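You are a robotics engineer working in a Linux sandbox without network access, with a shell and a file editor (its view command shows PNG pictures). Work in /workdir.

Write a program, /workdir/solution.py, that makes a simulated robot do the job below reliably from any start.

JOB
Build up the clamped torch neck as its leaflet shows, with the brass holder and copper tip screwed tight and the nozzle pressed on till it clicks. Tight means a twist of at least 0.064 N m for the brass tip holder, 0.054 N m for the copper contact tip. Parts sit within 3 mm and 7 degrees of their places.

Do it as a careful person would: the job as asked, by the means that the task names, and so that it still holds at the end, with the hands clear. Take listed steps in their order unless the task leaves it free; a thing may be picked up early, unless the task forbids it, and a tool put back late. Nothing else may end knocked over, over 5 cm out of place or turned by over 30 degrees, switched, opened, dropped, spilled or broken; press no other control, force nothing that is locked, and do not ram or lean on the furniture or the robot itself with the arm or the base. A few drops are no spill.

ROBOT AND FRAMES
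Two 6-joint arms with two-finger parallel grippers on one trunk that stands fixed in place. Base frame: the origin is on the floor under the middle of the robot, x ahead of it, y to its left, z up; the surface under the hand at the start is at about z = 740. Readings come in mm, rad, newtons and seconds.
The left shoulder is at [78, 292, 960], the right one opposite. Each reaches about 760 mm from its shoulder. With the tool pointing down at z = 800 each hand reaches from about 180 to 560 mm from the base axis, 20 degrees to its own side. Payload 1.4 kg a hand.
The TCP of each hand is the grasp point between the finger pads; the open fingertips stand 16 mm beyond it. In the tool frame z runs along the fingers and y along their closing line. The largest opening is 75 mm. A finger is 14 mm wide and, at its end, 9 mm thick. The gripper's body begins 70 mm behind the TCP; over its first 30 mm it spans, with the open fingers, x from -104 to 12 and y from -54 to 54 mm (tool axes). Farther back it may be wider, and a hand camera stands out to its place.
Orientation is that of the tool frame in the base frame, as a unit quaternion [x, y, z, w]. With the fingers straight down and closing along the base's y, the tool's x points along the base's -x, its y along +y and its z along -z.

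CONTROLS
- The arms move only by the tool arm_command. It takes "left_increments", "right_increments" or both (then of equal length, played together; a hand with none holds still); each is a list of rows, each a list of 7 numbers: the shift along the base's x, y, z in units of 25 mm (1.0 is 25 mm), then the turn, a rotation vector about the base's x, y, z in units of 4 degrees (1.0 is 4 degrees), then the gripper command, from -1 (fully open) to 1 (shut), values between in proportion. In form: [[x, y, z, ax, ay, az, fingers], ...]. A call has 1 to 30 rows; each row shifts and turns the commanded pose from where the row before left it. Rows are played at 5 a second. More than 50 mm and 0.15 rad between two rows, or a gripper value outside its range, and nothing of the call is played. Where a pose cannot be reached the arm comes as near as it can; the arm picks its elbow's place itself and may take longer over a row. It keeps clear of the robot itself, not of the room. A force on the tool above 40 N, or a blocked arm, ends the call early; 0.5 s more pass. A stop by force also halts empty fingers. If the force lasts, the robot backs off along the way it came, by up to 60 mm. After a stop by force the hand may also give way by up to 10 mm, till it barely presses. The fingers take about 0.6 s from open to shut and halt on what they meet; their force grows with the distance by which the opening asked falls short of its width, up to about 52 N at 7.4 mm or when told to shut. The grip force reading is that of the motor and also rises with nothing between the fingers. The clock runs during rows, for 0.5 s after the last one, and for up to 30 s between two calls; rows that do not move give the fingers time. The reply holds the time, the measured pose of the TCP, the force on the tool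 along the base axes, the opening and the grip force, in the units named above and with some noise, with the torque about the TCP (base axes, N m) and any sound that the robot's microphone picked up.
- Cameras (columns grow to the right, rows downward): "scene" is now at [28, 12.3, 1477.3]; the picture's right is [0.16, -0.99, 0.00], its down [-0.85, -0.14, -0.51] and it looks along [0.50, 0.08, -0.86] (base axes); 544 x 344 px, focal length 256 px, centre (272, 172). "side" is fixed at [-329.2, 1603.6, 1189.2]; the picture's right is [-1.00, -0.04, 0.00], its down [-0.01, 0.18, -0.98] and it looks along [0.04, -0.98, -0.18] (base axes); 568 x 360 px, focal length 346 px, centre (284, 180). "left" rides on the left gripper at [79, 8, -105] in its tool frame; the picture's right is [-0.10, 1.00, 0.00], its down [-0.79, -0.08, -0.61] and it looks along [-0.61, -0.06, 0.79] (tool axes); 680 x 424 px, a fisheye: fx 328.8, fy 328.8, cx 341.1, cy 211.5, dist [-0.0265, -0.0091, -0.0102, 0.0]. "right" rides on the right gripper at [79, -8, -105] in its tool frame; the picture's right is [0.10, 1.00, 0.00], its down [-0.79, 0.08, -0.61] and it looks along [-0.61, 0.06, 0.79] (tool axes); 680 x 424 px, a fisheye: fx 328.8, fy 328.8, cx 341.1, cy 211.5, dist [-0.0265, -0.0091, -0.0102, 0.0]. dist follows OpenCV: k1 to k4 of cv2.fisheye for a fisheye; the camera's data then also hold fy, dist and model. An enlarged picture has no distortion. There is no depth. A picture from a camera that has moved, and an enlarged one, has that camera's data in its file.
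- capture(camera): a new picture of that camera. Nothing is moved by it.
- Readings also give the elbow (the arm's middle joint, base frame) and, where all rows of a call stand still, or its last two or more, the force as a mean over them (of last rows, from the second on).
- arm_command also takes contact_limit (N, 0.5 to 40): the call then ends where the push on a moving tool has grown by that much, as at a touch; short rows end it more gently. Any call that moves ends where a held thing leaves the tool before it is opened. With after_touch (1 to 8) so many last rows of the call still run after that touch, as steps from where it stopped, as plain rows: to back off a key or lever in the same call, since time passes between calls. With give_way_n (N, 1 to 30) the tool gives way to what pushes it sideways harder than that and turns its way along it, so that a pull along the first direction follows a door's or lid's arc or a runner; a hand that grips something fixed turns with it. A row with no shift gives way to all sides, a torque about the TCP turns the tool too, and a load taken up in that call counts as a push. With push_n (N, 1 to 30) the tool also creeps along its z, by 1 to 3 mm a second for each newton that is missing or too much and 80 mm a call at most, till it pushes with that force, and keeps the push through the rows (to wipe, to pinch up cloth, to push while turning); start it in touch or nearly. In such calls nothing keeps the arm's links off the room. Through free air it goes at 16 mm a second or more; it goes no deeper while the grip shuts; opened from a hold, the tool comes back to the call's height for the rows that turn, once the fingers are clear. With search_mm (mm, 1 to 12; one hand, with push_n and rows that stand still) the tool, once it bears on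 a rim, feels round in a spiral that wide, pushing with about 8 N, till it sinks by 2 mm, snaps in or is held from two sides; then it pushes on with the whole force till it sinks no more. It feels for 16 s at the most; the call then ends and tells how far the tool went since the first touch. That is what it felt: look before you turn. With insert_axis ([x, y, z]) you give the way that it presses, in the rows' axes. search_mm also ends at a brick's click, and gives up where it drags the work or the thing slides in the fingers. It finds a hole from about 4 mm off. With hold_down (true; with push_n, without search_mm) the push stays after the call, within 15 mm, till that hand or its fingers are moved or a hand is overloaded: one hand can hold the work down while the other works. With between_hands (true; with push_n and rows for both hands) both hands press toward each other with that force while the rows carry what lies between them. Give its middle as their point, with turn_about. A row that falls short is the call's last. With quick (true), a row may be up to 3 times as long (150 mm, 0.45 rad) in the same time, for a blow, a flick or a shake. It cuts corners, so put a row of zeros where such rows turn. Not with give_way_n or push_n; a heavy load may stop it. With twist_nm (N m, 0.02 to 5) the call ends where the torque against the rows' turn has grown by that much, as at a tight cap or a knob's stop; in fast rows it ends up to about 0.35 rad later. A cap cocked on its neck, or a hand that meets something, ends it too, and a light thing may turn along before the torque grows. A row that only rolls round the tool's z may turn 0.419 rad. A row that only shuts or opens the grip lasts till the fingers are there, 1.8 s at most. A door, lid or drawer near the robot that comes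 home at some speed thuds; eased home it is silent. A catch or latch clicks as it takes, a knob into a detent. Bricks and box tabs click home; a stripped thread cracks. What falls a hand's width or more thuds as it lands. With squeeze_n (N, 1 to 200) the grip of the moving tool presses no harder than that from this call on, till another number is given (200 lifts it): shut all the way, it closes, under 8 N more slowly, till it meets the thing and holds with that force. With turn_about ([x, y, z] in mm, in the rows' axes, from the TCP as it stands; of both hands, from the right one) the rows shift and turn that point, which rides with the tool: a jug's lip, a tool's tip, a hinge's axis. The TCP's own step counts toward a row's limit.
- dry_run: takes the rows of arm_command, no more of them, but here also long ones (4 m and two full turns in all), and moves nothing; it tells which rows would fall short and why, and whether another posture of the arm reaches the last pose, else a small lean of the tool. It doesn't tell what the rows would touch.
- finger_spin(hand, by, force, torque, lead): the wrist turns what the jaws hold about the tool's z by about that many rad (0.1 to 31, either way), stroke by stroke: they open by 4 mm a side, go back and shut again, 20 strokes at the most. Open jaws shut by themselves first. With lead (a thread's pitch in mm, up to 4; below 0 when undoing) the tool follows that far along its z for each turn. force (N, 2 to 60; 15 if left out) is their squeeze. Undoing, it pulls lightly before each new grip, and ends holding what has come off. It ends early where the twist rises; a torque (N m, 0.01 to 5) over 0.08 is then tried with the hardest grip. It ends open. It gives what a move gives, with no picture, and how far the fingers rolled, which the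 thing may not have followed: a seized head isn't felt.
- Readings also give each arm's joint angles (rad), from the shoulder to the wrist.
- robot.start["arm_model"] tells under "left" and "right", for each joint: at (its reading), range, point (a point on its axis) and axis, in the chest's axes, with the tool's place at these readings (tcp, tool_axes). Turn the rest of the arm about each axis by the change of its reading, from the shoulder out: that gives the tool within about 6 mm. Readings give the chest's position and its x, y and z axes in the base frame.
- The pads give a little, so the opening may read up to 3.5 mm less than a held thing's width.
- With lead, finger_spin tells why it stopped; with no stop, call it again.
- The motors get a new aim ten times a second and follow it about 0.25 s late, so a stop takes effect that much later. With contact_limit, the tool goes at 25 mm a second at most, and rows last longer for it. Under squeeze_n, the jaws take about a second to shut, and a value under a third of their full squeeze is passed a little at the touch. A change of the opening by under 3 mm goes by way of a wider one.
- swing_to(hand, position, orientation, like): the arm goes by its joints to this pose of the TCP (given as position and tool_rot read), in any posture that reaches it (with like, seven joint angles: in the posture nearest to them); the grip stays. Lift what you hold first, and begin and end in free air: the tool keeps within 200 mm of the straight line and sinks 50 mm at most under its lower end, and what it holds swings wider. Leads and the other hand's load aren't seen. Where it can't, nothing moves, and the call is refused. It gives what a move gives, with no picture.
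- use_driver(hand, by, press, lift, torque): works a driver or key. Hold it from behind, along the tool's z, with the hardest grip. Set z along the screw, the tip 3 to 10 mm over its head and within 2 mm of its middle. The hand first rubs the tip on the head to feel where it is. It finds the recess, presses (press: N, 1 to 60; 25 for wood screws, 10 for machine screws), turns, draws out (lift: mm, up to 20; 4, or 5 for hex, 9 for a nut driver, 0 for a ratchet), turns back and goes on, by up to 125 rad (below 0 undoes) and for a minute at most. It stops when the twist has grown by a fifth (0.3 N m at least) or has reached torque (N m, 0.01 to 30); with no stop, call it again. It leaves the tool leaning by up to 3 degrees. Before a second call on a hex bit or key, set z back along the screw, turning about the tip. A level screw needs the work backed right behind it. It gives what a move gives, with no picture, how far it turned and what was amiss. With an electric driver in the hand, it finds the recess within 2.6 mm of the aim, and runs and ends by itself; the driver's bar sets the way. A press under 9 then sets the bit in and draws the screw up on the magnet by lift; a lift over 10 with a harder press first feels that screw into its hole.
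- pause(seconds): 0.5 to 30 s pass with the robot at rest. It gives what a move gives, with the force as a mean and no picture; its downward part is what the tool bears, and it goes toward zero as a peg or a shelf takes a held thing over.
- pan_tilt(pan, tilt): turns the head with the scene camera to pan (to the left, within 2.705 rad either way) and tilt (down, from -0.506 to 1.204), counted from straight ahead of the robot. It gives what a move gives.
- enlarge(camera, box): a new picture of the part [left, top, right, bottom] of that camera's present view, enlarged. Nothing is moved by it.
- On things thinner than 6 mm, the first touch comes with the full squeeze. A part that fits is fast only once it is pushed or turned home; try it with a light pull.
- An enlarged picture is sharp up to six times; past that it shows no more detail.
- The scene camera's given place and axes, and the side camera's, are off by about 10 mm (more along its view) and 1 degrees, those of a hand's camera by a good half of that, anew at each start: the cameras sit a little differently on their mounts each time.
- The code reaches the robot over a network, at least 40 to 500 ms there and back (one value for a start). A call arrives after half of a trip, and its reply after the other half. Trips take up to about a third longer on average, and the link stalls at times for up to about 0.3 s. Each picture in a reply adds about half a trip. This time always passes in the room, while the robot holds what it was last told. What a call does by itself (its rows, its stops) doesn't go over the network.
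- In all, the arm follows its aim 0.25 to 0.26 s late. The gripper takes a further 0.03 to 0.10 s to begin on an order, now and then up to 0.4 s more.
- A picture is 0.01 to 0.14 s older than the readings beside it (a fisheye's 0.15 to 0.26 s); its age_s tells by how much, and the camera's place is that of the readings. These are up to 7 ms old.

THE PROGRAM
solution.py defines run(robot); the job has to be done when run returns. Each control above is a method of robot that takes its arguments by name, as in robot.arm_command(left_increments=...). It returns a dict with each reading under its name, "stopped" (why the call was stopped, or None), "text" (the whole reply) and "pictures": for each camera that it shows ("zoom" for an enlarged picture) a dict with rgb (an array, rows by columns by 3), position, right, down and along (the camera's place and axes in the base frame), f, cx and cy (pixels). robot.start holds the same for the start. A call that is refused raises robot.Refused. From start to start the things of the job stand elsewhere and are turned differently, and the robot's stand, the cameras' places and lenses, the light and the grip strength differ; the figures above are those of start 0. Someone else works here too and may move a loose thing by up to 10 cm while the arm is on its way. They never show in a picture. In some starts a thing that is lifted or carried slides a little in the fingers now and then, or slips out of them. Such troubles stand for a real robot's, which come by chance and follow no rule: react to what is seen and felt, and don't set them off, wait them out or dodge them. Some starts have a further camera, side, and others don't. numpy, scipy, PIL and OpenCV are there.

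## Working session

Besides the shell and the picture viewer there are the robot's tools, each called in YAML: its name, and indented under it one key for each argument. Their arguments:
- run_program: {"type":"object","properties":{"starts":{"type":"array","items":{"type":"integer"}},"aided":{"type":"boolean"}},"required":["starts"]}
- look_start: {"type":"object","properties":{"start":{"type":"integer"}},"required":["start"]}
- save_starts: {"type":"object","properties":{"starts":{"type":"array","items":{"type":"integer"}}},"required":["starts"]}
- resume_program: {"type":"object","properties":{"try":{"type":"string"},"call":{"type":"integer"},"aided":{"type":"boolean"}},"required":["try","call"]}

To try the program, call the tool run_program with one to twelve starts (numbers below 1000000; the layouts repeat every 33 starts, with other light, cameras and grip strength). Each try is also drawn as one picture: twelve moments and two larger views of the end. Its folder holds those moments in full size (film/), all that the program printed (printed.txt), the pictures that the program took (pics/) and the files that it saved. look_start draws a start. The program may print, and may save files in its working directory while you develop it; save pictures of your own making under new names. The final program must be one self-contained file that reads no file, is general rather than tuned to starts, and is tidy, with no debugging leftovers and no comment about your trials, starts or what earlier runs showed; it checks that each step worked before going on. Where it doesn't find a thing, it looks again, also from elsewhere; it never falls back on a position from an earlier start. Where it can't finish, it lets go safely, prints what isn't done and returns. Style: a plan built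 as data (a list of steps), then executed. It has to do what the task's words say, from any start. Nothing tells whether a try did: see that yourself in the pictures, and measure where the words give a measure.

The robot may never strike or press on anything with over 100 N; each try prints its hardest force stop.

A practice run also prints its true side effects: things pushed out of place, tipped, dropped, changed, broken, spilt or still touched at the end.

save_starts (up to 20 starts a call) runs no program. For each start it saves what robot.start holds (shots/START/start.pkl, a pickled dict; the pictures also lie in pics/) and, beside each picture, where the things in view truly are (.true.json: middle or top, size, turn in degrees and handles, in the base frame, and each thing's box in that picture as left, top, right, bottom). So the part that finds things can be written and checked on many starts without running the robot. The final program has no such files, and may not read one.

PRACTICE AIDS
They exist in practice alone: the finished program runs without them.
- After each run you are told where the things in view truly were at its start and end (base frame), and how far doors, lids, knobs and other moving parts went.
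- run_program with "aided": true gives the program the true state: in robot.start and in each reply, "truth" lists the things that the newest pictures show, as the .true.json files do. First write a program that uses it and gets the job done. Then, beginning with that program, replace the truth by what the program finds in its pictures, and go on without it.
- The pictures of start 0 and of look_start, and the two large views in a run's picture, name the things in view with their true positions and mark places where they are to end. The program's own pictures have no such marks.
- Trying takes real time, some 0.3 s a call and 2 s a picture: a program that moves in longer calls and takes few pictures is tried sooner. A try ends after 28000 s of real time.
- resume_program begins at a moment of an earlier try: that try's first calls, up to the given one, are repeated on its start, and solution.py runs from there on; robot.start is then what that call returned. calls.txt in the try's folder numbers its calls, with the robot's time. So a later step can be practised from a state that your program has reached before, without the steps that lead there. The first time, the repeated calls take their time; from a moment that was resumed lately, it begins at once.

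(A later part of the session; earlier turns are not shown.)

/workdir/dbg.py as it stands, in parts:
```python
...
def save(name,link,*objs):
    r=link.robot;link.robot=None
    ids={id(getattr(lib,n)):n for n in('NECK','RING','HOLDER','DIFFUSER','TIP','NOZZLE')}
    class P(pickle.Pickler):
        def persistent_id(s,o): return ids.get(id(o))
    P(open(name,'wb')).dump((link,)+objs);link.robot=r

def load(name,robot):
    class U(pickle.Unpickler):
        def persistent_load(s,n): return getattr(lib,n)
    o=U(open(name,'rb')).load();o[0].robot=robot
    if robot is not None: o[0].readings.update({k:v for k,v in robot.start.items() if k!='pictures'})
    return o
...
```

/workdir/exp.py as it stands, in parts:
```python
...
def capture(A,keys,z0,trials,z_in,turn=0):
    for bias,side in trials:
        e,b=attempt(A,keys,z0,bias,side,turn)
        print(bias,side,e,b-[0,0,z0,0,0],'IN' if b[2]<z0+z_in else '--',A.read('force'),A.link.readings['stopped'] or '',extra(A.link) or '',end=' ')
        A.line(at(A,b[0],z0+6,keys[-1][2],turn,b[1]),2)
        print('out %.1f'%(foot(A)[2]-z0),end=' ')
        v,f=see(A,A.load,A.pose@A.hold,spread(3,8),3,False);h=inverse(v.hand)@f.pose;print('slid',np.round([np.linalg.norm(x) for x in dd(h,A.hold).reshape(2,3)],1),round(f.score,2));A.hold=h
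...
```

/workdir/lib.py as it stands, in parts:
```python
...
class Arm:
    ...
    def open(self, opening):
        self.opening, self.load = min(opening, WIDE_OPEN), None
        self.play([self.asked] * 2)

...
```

```bash
cd /workdir && python - <<'E'
from PIL import Image
import json
ims=[Image.open(f'runs/057_start209/pics/{n}_zoom.png').convert('RGB').rotate(180) for n in (577,582)]
W=sum(i.width for i in ims);H=max(i.height for i in ims)
s=Image.new('RGB',(W,H));x=0
for i in ims: s.paste(i,(x,0));x+=i.width
s.save('v/a.png')
for n in (577,582): print(json.load(open(f'runs/057_start209/pics/{n}_zoom.json')))
E
ls runs/057_start209/film
```

```text
{'position': [284.0, -154.6, 826.1], 'right': [-0.9984, -0.0188, -0.0546], 'down': [-0.0565, 0.125, 0.9906], 'along': [-0.0118, 0.992, -0.1258], 'f': 805.7, 'cx': 346.9, 'cy': 302.9, 'age_s': 0.164}
{'position': [480.9, -104.3, 1019.9], 'right': [-0.4287, 0.9026, -0.0391], 'down': [-0.0343, 0.0269, 0.999], 'along': [0.9028, 0.4297, 0.0195], 'f': 1463.5, 'cx': 224.1, 'cy': 1148.6, 'age_s': 0.174}
00_0s.png
01_89s.png
02_191s.png
03_461s.png
04_702s.png
05_1063s.png
06_1381s.png
07_1935s.png
08_2172s.png
09_2631s.png
10_2980s.png
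11_3585s.png
```

View /workdir/v/a.png

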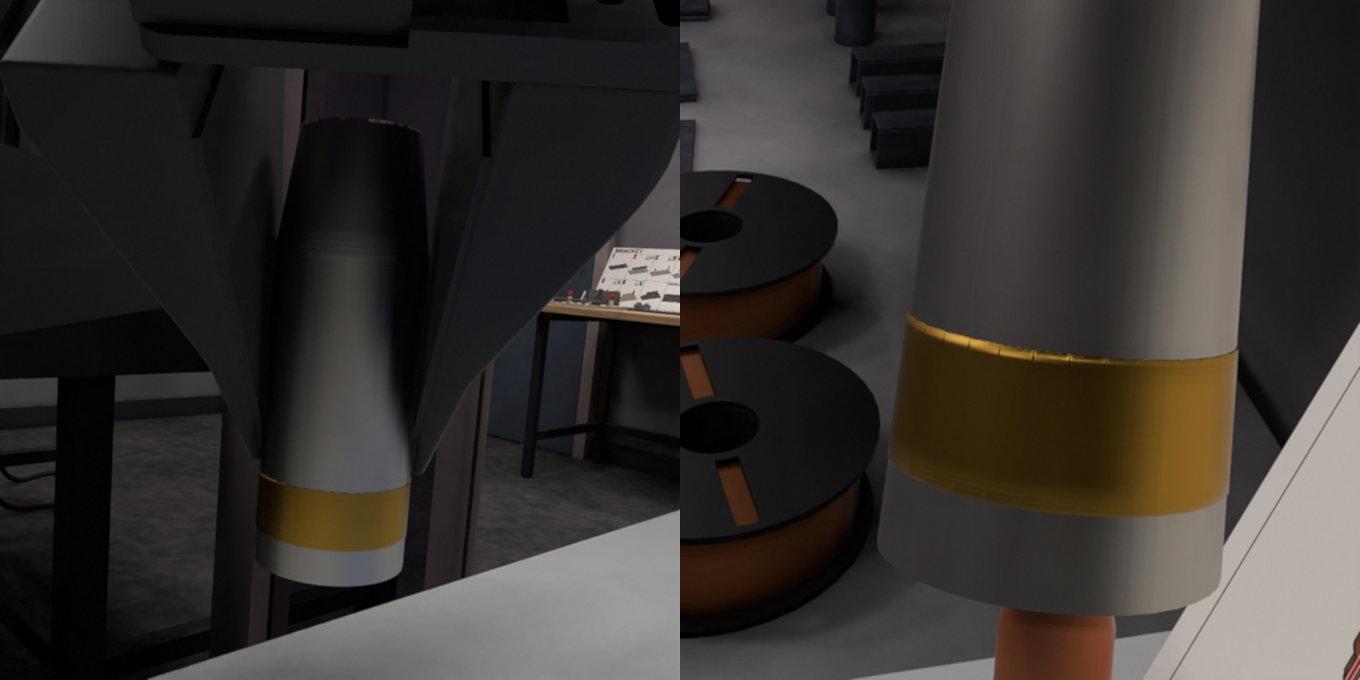

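```bash
cd /workdir
cp -r src old/src_v3final
cat > solution.py <<'E'
from PIL import Image
def show(r, tag):
    print(tag, r['time'], r['right_position'], 'gap', r['right_finger_gap'], 'grip', r['right_grasp_force'], r['right_force'], r.get('stopped'))
    print(r.get('text','')[:600])
    for t in r.get('truth', []):
        if 'nozzle' in str(t): print(t)
def run(robot):
    show(robot.start, 'start')
    r = robot.capture(camera='right'); Image.fromarray(r['pictures']['right']['rgb']).save('w1.png')
    for t in r.get('truth', []):
        if 'nozzle' in str(t): print(t)
    r = robot.pause(seconds=1); show(r, 'pause')
    r = robot.capture(camera='right'); Image.fromarray(r['pictures']['right']['rgb']).save('w2.png')
    for t in r.get('truth', []):
        if 'nozzle' in str(t): print(t)
E
sed -n 1,149p src/f_arm.py
```

```text
# ---------------------------------------------------------------- one arm with its hand and camera

RAISED = np.array([0.0, 0.0, 0.9, 1.5, 1.57, 0.0])
WIDE_OPEN, FULL_SQUEEZE = 75.0, 60.0
CROWDED = 12.0      # how much of its margins an arm may use up


def quaternion_matrix(quaternion):
    x, y, z, w = unit(quaternion)
    cross = np.array([[0, -z, y], [z, 0, -x], [-y, x, 0]])
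    return np.eye(3) + 2 * w * cross + 2 * cross @ cross


class Link:
    """The robot's controls, keeping the newest readings and the sounds heard."""

    def __init__(self, robot):
        self.robot, self.readings, self.heard = robot, dict(robot.start), ""

    def call(self, control, **arguments):
        try:
            reply = getattr(self.robot, control)(**arguments)
        except self.robot.Refused as refusal:
            raise Trouble(f"{control} was refused: {refusal}") from None
        self.readings.update(reply)
        self.heard += "".join(line for line in reply["text"].splitlines() if line.startswith("heard"))
        return reply


class Arm:
    """Moves the point between the fingers to true poses, and takes pictures whose true poses are known."""

    def __init__(self, link, side, bench):
        self.link, self.side, self.bench, self.chain = link, side, bench, Chain(side)
        self.lens = link.readings["pictures"][side]
        self.mount = inverse(self.motor_pose) @ camera_pose(self.lens)
        self.fingers = frame()          # the fingers' true frame in the tool frame, as the camera sees them
        self.slack = 0.0                # which side of its play the shoulder is on, -1 to 1
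        self.shift = np.zeros(3)        # what the last look added to the learnt link errors
        self.asked = self.motor_pose    # where the motors come to rest under the last command, if nothing hinders them
        self.opening = WIDE_OPEN        # the opening asked for
        self.sightings, self.uncertainty, self.calibrated = [], None, False
        self.load, self.hold = None, None   # the part in the hand and its pose in the fingers' frame
        self.steady, self.random = False, np.random.default_rng(0)

    def read(self, name):
        return np.array(self.link.readings[f"{self.side}_{name}"], float)

    @property
    def q(self):
        return np.delete(self.read("joint angles"), 2)

    @property
    def gap(self):
        return float(self.read("finger_gap"))

    @property
    def motor_pose(self):
        return frame(self.read("position"), quaternion_matrix(self.read("tool_rot")))

    @property
    def correction(self):
        return frame(self.shift) @ self.chain.correction(self.q, self.slack)

    @property
    def pose(self):
        return self.correction @ self.motor_pose @ self.fingers

    @property
    def camera(self):
        return self.correction @ self.motor_pose @ self.mount

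    @property
    def aim(self):
        """The true pose that the hand is meant to have."""
        return self.correction @ self.asked @ self.fingers

    def solve(self, pose, slack=0.0, rounds=4):
        return self.chain.solve(frame(-self.shift) @ pose @ inverse(self.fingers), slack, rounds)

    def reach(self, *poses):
        return min(headroom(self.solve(pose, rounds=1)[0]) for pose in poses)

    def outward(self, point):
        return heading(point - self.chain.shoulder)

    def spheres(self, q, carried):
        """Spheres that fill the forearm at these joint angles, and where those that ride on the hand are then."""
        frames = self.chain.frames(q, self.chain.errors)
        return (np.c_[np.linspace(frames[2][:3, 3], frames[3][:3, 3], 5), np.full(5, 50)],
                placed(carried, frame(self.shift) @ frames[6] @ self.fingers))

    def crowding(self, pose):
        """By how much the arm, with its hand at a pose, is too near the back row or its forearm too near anything."""
        forearm, hand = self.spheres(self.solve(pose, rounds=1)[0], hand_spheres(30, self.chain.sign))
        return max(self.bench.intrusion(np.vstack([forearm, hand])), 20 - self.bench.clearance(forearm))

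    # -- moving

    def rows(self, aims):
        steps = [difference(b, a) for a, b in zip([self.asked] + aims, aims)]
        grip = float(np.clip(1 - 2 * self.opening / WIDE_OPEN, -1, 1))
        return [[*map(float, step[:3] / 25), *map(float, step[3:] / (4 * DEG)), grip] for step in steps]

    def play(self, aims, trim=0.0, **options):
        """Sends the motors through these poses, a row each; trim is how much of the final miss to make up for."""
        rows, shoulder = self.rows(aims), [self.q[0]] + [self.chain.joints(aim)[0] for aim in aims[:-1]]
        self.steady = False
        for first in range(0, len(rows), 30):
            reply = self.link.call("arm_command", **{f"{self.side}_increments": rows[first:first + 30]}, **options)
            if reply["stopped"] or "out of reach" in reply["text"]:
                self.asked = self.motor_pose
                raise Trouble(f"the {self.side} arm stopped short: {reply['stopped'] or 'out of reach'}")
        for turn in np.diff(shoulder + [self.q[0]]):
            self.slack = float(np.clip(self.slack + turn / SHOULDER_PLAY, -1, 1))
        self.asked = nudged(aims[-1], trim * difference(self.motor_pose, aims[-1]))

    def rehearse(self, aims):
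        """What the robot says to these motor poses, without moving."""
        rows = self.rows(aims[::-1][::-(-len(aims) // 30)][::-1])
        return self.link.call("dry_run", **{f"{self.side}_increments": rows})["text"]

    def aims(self, poses):
        """The motor poses that take the hand through these true poses."""
        aims, slack, shoulder = [], self.slack, self.q[0]
        for pose in poses:
            turn = self.solve(pose, slack)[0][0] - shoulder
            slack, shoulder = float(np.clip(slack + turn / SHOULDER_PLAY, -1, 1)), shoulder + turn
            aims.append(self.solve(pose, slack)[1])
        return aims

    def straight(self, goal, step):
        start = self.aim
        way = difference(goal, start)
        count = int(max(np.linalg.norm(way[:3]) / step, np.linalg.norm(way[3:]) / 0.1)) + 1
        return [nudged(start, way * k / count) for k in range(1, count + 1)]

    def follow(self, poses, trim=0.0):
        self.play(self.aims(poses), trim)

    def line(self, goal, step=12.0, trim=0.0):
        self.follow(self.straight(goal, step), trim)

    def settle(self, goal, step, tolerance=0.9):
        """Goes to a pose and nudges the hand till the readings put it there, or till it bears on something."""
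        free, before = self.read("force")[2], np.inf
        for _ in range(4):
```

resume_program:
  try: "057_start209"
  call: 531
  aided: true

```text
start 209: the program ran to its end; ended at 754 s after 3 calls; force stops 0; side effects: th nozzle is still touched; picture: runs/058_start209/film.png
truly, at the start (base frame, mm): insulator ring middle [542.0, 195.0, 746.0], turned -160.0 degrees; gas diffuser middle [397.0, 74.0, 752.0], turned -80.0 degrees; brass tip holder middle [417.0, -107.0, 765.0], turned 86.0 degrees; conical nozzle middle [286.0, -25.0, 778.0], turned -122.0 degrees; yellow control lead middle [238.0, -196.0, 745.0]; blue peg board middle [430.0, -61.0, 753.0], turned -139.0 degrees; yellow plug middle [342.0, -257.0, 749.0], turned -135.0 degrees; yellow plug middle [299.0, -299.0, 749.0], turned -135.0 degrees; black power lead middle [143.0, -292.0, 746.0]; black plug middle [246.0, -352.0, 751.0], turned -135.0 degrees; black plug middle [204.0, -395.0, 751.0], turned -135.0 degrees
truly, at the end (base frame, mm): insulator ring middle [587.0, -57.0, 861.0], turned 163.0 degrees; gas diffuser middle [588.0, -57.0, 895.0], turned -55.0 degrees; brass tip holder middle [588.0, -57.0, 896.0], turned 58.0 degrees; copper contact tip middle [588.0, -57.0, 918.0], turned 12.0 degrees; conical nozzle middle [589.0, -56.0, 975.0], turned 159.0 degrees; leaflet middle [694.0, -181.0, 873.0], turned -139.0 degrees; blue peg board middle [430.0, -61.0, 753.0], turned -139.0 degrees; yellow plug middle [342.0, -257.0, 749.0], turned -135.0 degrees
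start 751.7 [596.4, -49.5, 1016.6] gap 21.7 grip 52.1 [-3.0, -1.5, 6.3] None
time: 751.7
left_position: [363.9, 299.1, 1217.5]
left_tool_rot: [0.001, 0.931, -0.002, 0.366]
left_force: [-0.5, 0.0, 0.2]
left_mean force: [0.02, -0.24, -0.14]
left_wrist_torque: [0.05, 0.0, 0.02]
left_finger_gap: 27.8
left_grasp_force: 0.1
left_joint angles: [0.0, -0.005, 0.0, 0.904, 1.496, 1.567, 0.0]
left_elbow: [76.8, 299.4, 1226.8]
right_position: [596.4, -49.5, 1016.6]
right_tool_rot: [-0.165, 0.883, 0.102, 0.427]
right_force: [-3.0, -1.5, 6.3]
right_mean force: [-3.66, -1.66, 5.49]
right_wrist_torque: [-0.05, 0.06, -0.02]
right_finger_gap: 21.7
right_grasp_force: 52.1
right_joint angl
{'name': 'conical nozzle', 'centre': [589.0, -56.0, 975.0], 'size': [27.0, 27.0, 76.0], 'yaw': 159.0, 'tilt': 20, 'foot_top_z': [933.0, 1018.0]}
{'name': 'conical nozzle', 'centre': [589.0, -56.0, 975.0], 'size': [27.0, 27.0, 76.0], 'yaw': 159.0, 'tilt': 20, 'foot_top_z': [933.0, 1018.0]}
pause 753.7 [596.5, -49.5, 1016.5] gap 21.7 grip 51.8 [-2.7, -1.0, 5.9] None
time: 753.7
left_position: [363.9, 299.1, 1217.5]
left_tool_rot: [0.001, 0.931, -0.002, 0.366]
left_force: [0.3, 0.9, 0.5]
left_mean force: [-0.05, 0.05, 0.15]
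left_wrist_torque: [0.0, 0.03, -0.03]
left_finger_gap: 27.8
left_grasp_force: 0.1
left_joint angles: [0.0, -0.005, 0.0, 0.904, 1.496, 1.567, 0.0]
left_elbow: [76.8, 299.4, 1226.8]
right_position: [596.5, -49.5, 1016.5]
right_tool_rot: [-0.165, 0.883, 0.102, 0.427]
right_force: [-2.7, -1.0, 5.9]
right_mean force: [-3.29, -1.11, 5.82]
right_wrist_torque: [-0.06, 0.08, -0.01]
right_finger_gap: 21.7
right_grasp_force: 51.8
right_joint angle
{'name': 'conical nozzle', 'centre': [589.0, -56.0, 975.0], 'size': [27.0, 27.0, 76.0], 'yaw': 159.0, 'tilt': 20, 'foot_top_z': [933.0, 1018.0]}
{'name': 'conical nozzle', 'centre': [589.0, -56.0, 975.0], 'size': [27.0, 27.0, 76.0], 'yaw': 159.0, 'tilt': 20, 'foot_top_z': [933.0, 1018.0]}
```

```bash
cd /workdir && cp old/final_v3.py solution.py && python - <<'E'
from PIL import Image
Image.open('runs/058_start209/w1.png').rotate(180).resize((1360,848)).save('v/a.png')
E
cat src/b_shapes.py | sed -n 1,189p; sed -n 1,110p src/e_bench.py
```

```text
# ---------------------------------------------------------------- shapes, with the edges a camera sees of them

def segments(pairs, step, trim=0.7):
    """Points along straight edges, and the edges' directions."""
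    points, directions = [np.zeros((0, 3))], [np.zeros((0, 3))]
    for a, b in pairs:
        a, b = np.asarray(a, float), np.asarray(b, float)
        length = np.linalg.norm(b - a)
        count = max(2, int(length / step))
        points.append(a + np.linspace(trim, length - trim, count)[:, None] * (b - a) / length)
        directions.append(np.tile((b - a) / length, (count, 1)))
    return np.vstack(points), np.vstack(directions)


def circle(r, z, step):
    count = max(16, int(2 * np.pi * r / step))
    angle = np.arange(count) * 2 * np.pi / count
    out = np.c_[np.cos(angle), np.sin(angle), np.zeros(count)]
    return out * r + z * UP, np.cross(UP, out), out


def joined(edge_sets):
    return tuple(np.vstack(column) for column in zip(*edge_sets))


def behind_convex(points, eye, normals, limits):
    """Which points are hidden by the convex solid normals . x <= limits."""
    room, rate = limits - points @ normals.T, (eye - points) @ normals.T
    at = room / np.where(abs(rate) < 1e-9, 1e-9, rate)
    enter = np.where(rate < 0, at, 0).max(1)
    return np.maximum(enter, 0) < np.where(rate >= 0, at, 1).min(1)


class Lathe:
    """A turned solid: the (r, z) corners of its section, anticlockwise, and the rims that show as lines."""
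    GRID = 0.05

    def __init__(self, section, rims=(), bevels=()):
        self.section, self.rims, self.bevels = np.array(section, float), rims, bevels
        self.low = self.section[:, 1].min() - 1
        cells = np.round((self.section - [0, self.low]) / self.GRID).astype(np.int32)
        solid = cv2.fillPoly(np.zeros(cells.max(0)[::-1] + 20, np.uint8), [cells], 1)
        self.solid = cv2.erode(solid, np.ones((5, 5), np.uint8)).astype(bool)

    def hides(self, points, eye):
        along = points[:, None] + np.geomspace(0.3, 90, 48)[:, None] * unit(eye - points)[:, None]
        row = np.clip((along[..., 2] - self.low) / self.GRID, 0, self.solid.shape[0] - 1).astype(int)
        column = np.minimum(np.hypot(along[..., 0], along[..., 1]) / self.GRID, self.solid.shape[1] - 1)
        return self.solid[row, column.astype(int)].any(1)

    def edges(self, eye, step):
        sides = np.roll(self.section, -1, 0) - self.section
        found, flanks = [], []
        for k, (r, z) in enumerate(self.section):
            dr, dz = sides[k]
            if r > 0:
                points, directions, out = circle(r, z, step)
                facing = [((out * s[1] - UP * s[0]) * (eye - points)).sum(1) > 0 for s in (sides[k - 1], sides[k])]
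                convex = sides[k - 1, 0] * dz > sides[k - 1, 1] * dr
                keep = ((facing[0] != facing[1]) & convex) | ((r, z) in self.rims)
                if (r, z) in self.bevels:
                    keep |= (eye[2] - z) * (z - self.section[:, 1].mean()) > 0
                found.append((points[keep], directions[keep]))
            cosine = (r + (eye[2] - z) * dr / dz) / max(np.hypot(*eye[:2]), 1e-6) if dz > 2 else 1
            if abs(cosine) < 0.98:
                for angle in heading(eye) + np.arccos(cosine) * np.array([-1, 1]):
                    out = np.array([np.cos(angle), np.sin(angle), 0])
                    flanks.append((out * r + UP * z, out * (r + dr) + UP * (z + dz)))
        points, directions = joined(found + [segments(flanks, step, 0.4)])
        seen = ~self.hides(points, eye)
        return points[seen], directions[seen]


class Prism:
    """A bar along z whose sides stand at even angles, this far from its axis; the first one faces x."""

    def __init__(self, sides, length, bore=None, stride=1):
        self.length, self.bore, self.stride, self.count = length, bore, stride, len(sides)
        angle = np.arange(self.count) * 2 * np.pi / self.count
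        self.faces = np.vstack([np.c_[np.cos(angle), np.sin(angle), 0 * angle], UP, -UP])
        self.limits = np.r_[sides, length, 0]
        meeting = [[k, (k + 1) % self.count, -1] for k in range(self.count)]
        self.corners = np.array([np.linalg.solve(self.faces[three], self.limits[three] - 0.07) for three in meeting])

    def hides(self, points, eye):
        return behind_convex(points, eye, self.faces, self.limits - 0.1)

    def edges(self, eye, step):
        *facing, top, bottom = self.faces @ eye > self.limits
        low, high, sides = self.corners, self.corners + (self.length - 0.15) * UP, range(self.count)
        pairs = [(low[k - 1], high[k - 1]) for k in sides if facing[k - 1] or facing[k]]
        pairs += [(high[k - 1], high[k]) for k in sides if facing[k] or top]
        pairs += [(low[k - 1], low[k]) for k in sides if facing[k] or bottom]
        holes = [circle(self.bore, z, step)[:2] for z, seen in ((self.length, top), (0, bottom)) if seen and self.bore]
        return joined([segments(pairs, step * self.stride)] + holes)


def tube(outer, bore, length, bevel):
    rims = [(r, z) for r in (outer, bore) for z in (bevel, length - bevel)]
    return Lathe([(bore + bevel, 0), (outer - bevel, 0), (outer, bevel), (outer, length - bevel),
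                  (outer - bevel, length), (bore + bevel, length), (bore, length - bevel), (bore, bevel)], bevels=rims)


class Fingers:
    """The two fingertips in the tool frame, at a given opening."""
    OUTER = (((7, 2.97, 15), (7, 7.82, -12)), ((7, 8.9, -14), (7, 16.36, -32)), ((6.5, 0.3, 16), (6.5, 2.3, 16)))
    INNER = (((6, 0, 16), (-4, 0, 16)), ((-6, -0.11, 14.5), (-30, 0.94, -9)))
    FACES = np.array([[0, -1, 0], [1, 0, 0], [0, 0, 1], [-0.7, 0, 0.71], [0, 0.96, 0.27], [0, 0, -1]])
    LIMITS = np.array([0.3, 7.8, 16.8, 15.4, 7.8, 70])

    def __init__(self, gap):
        self.half = np.array([0, gap / 2, 0])

    def hides(self, points, eye):
        return np.any([behind_convex(points * side - self.half, eye * side - self.half, self.FACES, self.LIMITS)
                       for side in ([1, 1, 1], [1, -1, 1])], 0)

    def edges(self, eye, step):
        pairs = []
        for side in (1, -1):
            lines = self.OUTER + (self.INNER if side * eye[1] < self.half[1] - 3 else ())
            pairs += [(np.array(line) + self.half) * [1, side, 1] for line in lines]
        return segments(pairs, step, 0.4)


class Plate:
    """The clamp's black foot with its white label, in the frame of the neck's top face."""
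    CENTRE, HALF, THICK = np.array([0, -70, -143.8]), np.array([34.55, 94.6]), 7.4
    LABEL, BOLT = np.array([[-33, -51], [-20.25, -51], [-20.25, 51], [-33, 51]]), np.array([25, 84, THICK])
    BODY = (((0, -50, -79), (0, -132, -117), 24), ((0, -50, -79), (0, 0, -52), 12),
            ((0, -100, -135), (0, -100, -115), 20))     # the torch's handle and its post, as rods
    WITH_NECK = BODY + (((0, 0, -52), (0, 0, 0), 15),)

    def hides(self, points, eye, rods=BODY):
        hidden = np.zeros(len(points), bool)
        sight = unit(eye - points)[:, None]
        for a, b, radius in rods:
            to_axis = np.linspace(a, b, 14)[None] - points[:, None]
            ahead = np.maximum((to_axis * sight).sum(-1, keepdims=True), 0)
            hidden |= (np.linalg.norm(to_axis - ahead * sight, axis=-1) < radius).any(1)
        return hidden

    def edges(self, eye, step):
        corners = np.c_[self.HALF * [[-1, -1], [1, -1], [1, 1], [-1, 1]], np.zeros(4)] + self.CENTRE
        label = np.c_[self.LABEL, np.full(4, self.THICK)] + self.CENTRE
        pairs = [(label[k - 1], label[k]) for k in range(4)]
        for k in range(4):
            facing = np.cross(corners[k] - corners[k - 1], UP) @ (eye - corners[k]) > 0
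            lift = UP * (0.35 if facing else self.THICK - 0.35)
            pairs.append((corners[k - 1] + lift, corners[k] + lift))
        points, directions = segments(pairs, 3 * step, 1.5)
        seen = ~self.hides(points, eye, self.WITH_NECK)
        return points[seen], directions[seen]


class Stack:
    """Shapes fixed to one another, as (shape, pose); only the edges of the first few may count."""

    def __init__(self, members, shown=None):
        self.members, self.shown = [(shape, pose, inverse(pose)) for shape, pose in members], shown

    def hides(self, points, eye, skip=None):
        return np.any([shape.hides(carry(back, points), carry(back, eye)) & (shape is not skip)
                       for shape, _, back in self.members], 0)

    def edges(self, eye, step):
        found = []
        for shape, pose, back in self.members[:self.shown]:
            points, directions = shape.edges(carry(back, eye), step)
            points, directions = carry(pose, points), directions @ pose[:3, :3].T
            seen = ~self.hides(points, eye, shape) if len(self.members) > 1 else slice(None)
            found.append((points[seen], directions[seen]))
        return joined(found)


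PLATE = Plate()
BOARD = Prism([160, 28, 160, 28], 12, stride=4)
STAND = Prism([122, 440, 122, 440], 64)
NECK = Lathe([(0, -37.4), (12.87, -37.4), (13.45, -36.82), (13.45, -28.68), (12.87, -28.1), (9.8, -28.1), (9.8, -9.93),
              (9.95, -9.92), (9.95, -7.45), (9.8, -7.44), (9.8, -1.22), (8.58, 0), (2.7, 0), (2.7, 6.4), (2.08, 7.85),
              (0, 7.85)], [(9.8, -28.1), (9.95, -9.92), (9.95, -7.45)])
RING = tube(14.6, 10.43, 11.9, 0.56)
HOLDER = Prism([6] * 6, 26, bore=3.38)
DIFFUSER = tube(9.78, 7.45, 24, 0.52)
TIP = Lathe([(0, 0), (2, 0), (2.87, 1.35), (2.87, 8.1), (4.95, 8.1), (4.95, 26), (3.15, 33.3), (2.55, 34), (0, 34)])
NOZZLE = Lathe([(10.6, 0), (12.8, 0), (13.5, 0.7), (13.5, 5.4), (13.6, 5.5), (13.6, 15.5), (13.5, 15.6), (13.5, 54),
                (10.2, 76), (7.9, 76), (10.6, 54)], [(13.6, 5.5), (13.6, 15.5), (10.2, 76), (7.9, 76)])


# ---------------------------------------------------------------- the parts, the bench, and what to keep clear of

TABLE, NECK_HEIGHT = 740.0, 143.0
FINGER_SPHERES = 64     # how many of a hand's spheres come before those of its body
# A finger as rows of spheres: the row's z in the tool frame, their radius, and the x of the last one
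FINGER_ROWS = ((14.5, 1.6, -4.3), (11, 2, -7.4), (7, 2.4, -20), (2, 2.9, -30), (-4, 3.4, -30), (-12, 4.3, -30),
               (-22, 6.2, -35.5), (-34, 8.5, -44.6), (-47, 11, -54.5), (-60, 13, -96))


class Trouble(Exception):
    """A step did not work out."""


class NoWay(Trouble):
    """An arm cannot get there; it has not moved."""


def lying(towards, tilt=np.pi / 2):
    """The attitude of a part that is tipped over towards a heading."""
    return rotation(towards * UP) @ rotation([0, tilt, 0])


@dataclass(eq=False)
class Part:
    """A part of the torch. Its frame sits in the middle of its foot, with z along its axis."""
    name: str
    shape: object
    width: float
    length: float
    band: tuple         # the stretch of its length that has the full width
    low: float          # how far over its foot the fingertips grip it best
    tint: tuple         # log(red / green) and log(green / blue) against the table's grey
    reversible: bool    # whether it looks the same with either end down
    mouth: float        # where its foot meets what it goes on; this and the next are heights over the neck's top face
    loose: float        # where it comes to rest by its own weight
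    seat: float         # where it ends
    way: tuple          # how its foot goes on, as (mm forwards, mm over the mouth, degrees leaning back)
    pose: np.ndarray = None     # where it was last seen; None while it is held or lost
    lifted: bool = False
    mounted: bool = False
    end_known: bool = False     # whether it has turned out that only this end of it will do as its foot
    tried: list = field(default_factory=list)   # hand poses with which it has been fetched
    letdowns: list = field(default_factory=list)    # places where it seemed to be but could not be had

    @property
    def radius(self):
        return self.width / 2 / (np.cos(30 * DEG) if self.shape is HOLDER else 1)

    def span(self, hold):
        """The least and the most that it measures between the fingers, with this pose in their frame."""
        return (self.length, self.length) if abs(hold[1, 2]) > 0.7 else (self.width, 2 * self.radius)

    def middle(self, pose):
        return carry(pose, [0, 0, self.length / 2])

    def about(self, middle, R):
        """The pose with this middle and attitude."""
        return frame(middle - R[:, 2] * self.length / 2, R)

    def end_for_end(self, pose):
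        return pose @ frame(self.length * UP, FINGERS_DOWN)

    def tries(self, hand):
        """How often it has been fetched with much the same hand pose."""
        return sum(math.dist(hand[:3, 3], other[:3, 3]) < 25 and angle_between(hand, other) < 0.3
                   for other in self.tried)

    def lose(self):
        self.letdowns.append(self.middle(self.pose))
        self.pose = None

    def ends(self, pose):
        return carry(pose, [[0, 0, 0], [0, 0, self.length]])

    def skin(self, depth=0.0):
        """Points just under the outer surface."""
        rim = circle(1, 0, 1)[2] * (self.width / 2 - depth)
        return np.vstack([rim + z * UP for z in np.linspace(self.band[0] + depth, self.band[1] - depth, 4)])

    def spheres(self):
        size = min(self.radius, self.length / 2, 6.0)
        rim = circle(1, 0, 1)[2][::2] * (self.radius - size)
        heights = np.linspace(size, self.length - size, int(self.length / 10) + 2)
        return np.array([np.r_[p + z * UP, size] for z in heights for p in rim])

    def depth(self, R):
        """How far its lowest point is below its middle, in this attitude."""
        return -((np.vstack([self.skin(), self.ends(frame())]) - self.length / 2 * UP) @ R[2]).min()

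    def level(self, R):
        """The attitude made exactly upright, or exactly lying with x downwards, if it nearly is."""
        axis = R[:, 2]
        if abs(axis[2]) < 0.1:
            return lying(heading(axis))
        return swing(axis, np.sign(axis[2]) * UP) @ R if abs(axis[2]) > 0.99 else R

    def spins(self):
        """Turns about its axis that change its outline."""
        return [rotation(a * DEG * UP) for a in ((0, 20, -20) if self.shape is HOLDER else (0,))]

    def attitudes(self, tilt):
        """The ways in which it can rest with its axis at this angle from the vertical."""
        if tilt == 0:
            return self.spins() + [FINGERS_DOWN] * (self.shape is NOZZLE)
        headings = range(0, 180 if tilt == 90 and self.reversible else 360, 15 if tilt == 90 else 24)
        return [lying(a * DEG, tilt * DEG) for a in headings]
```

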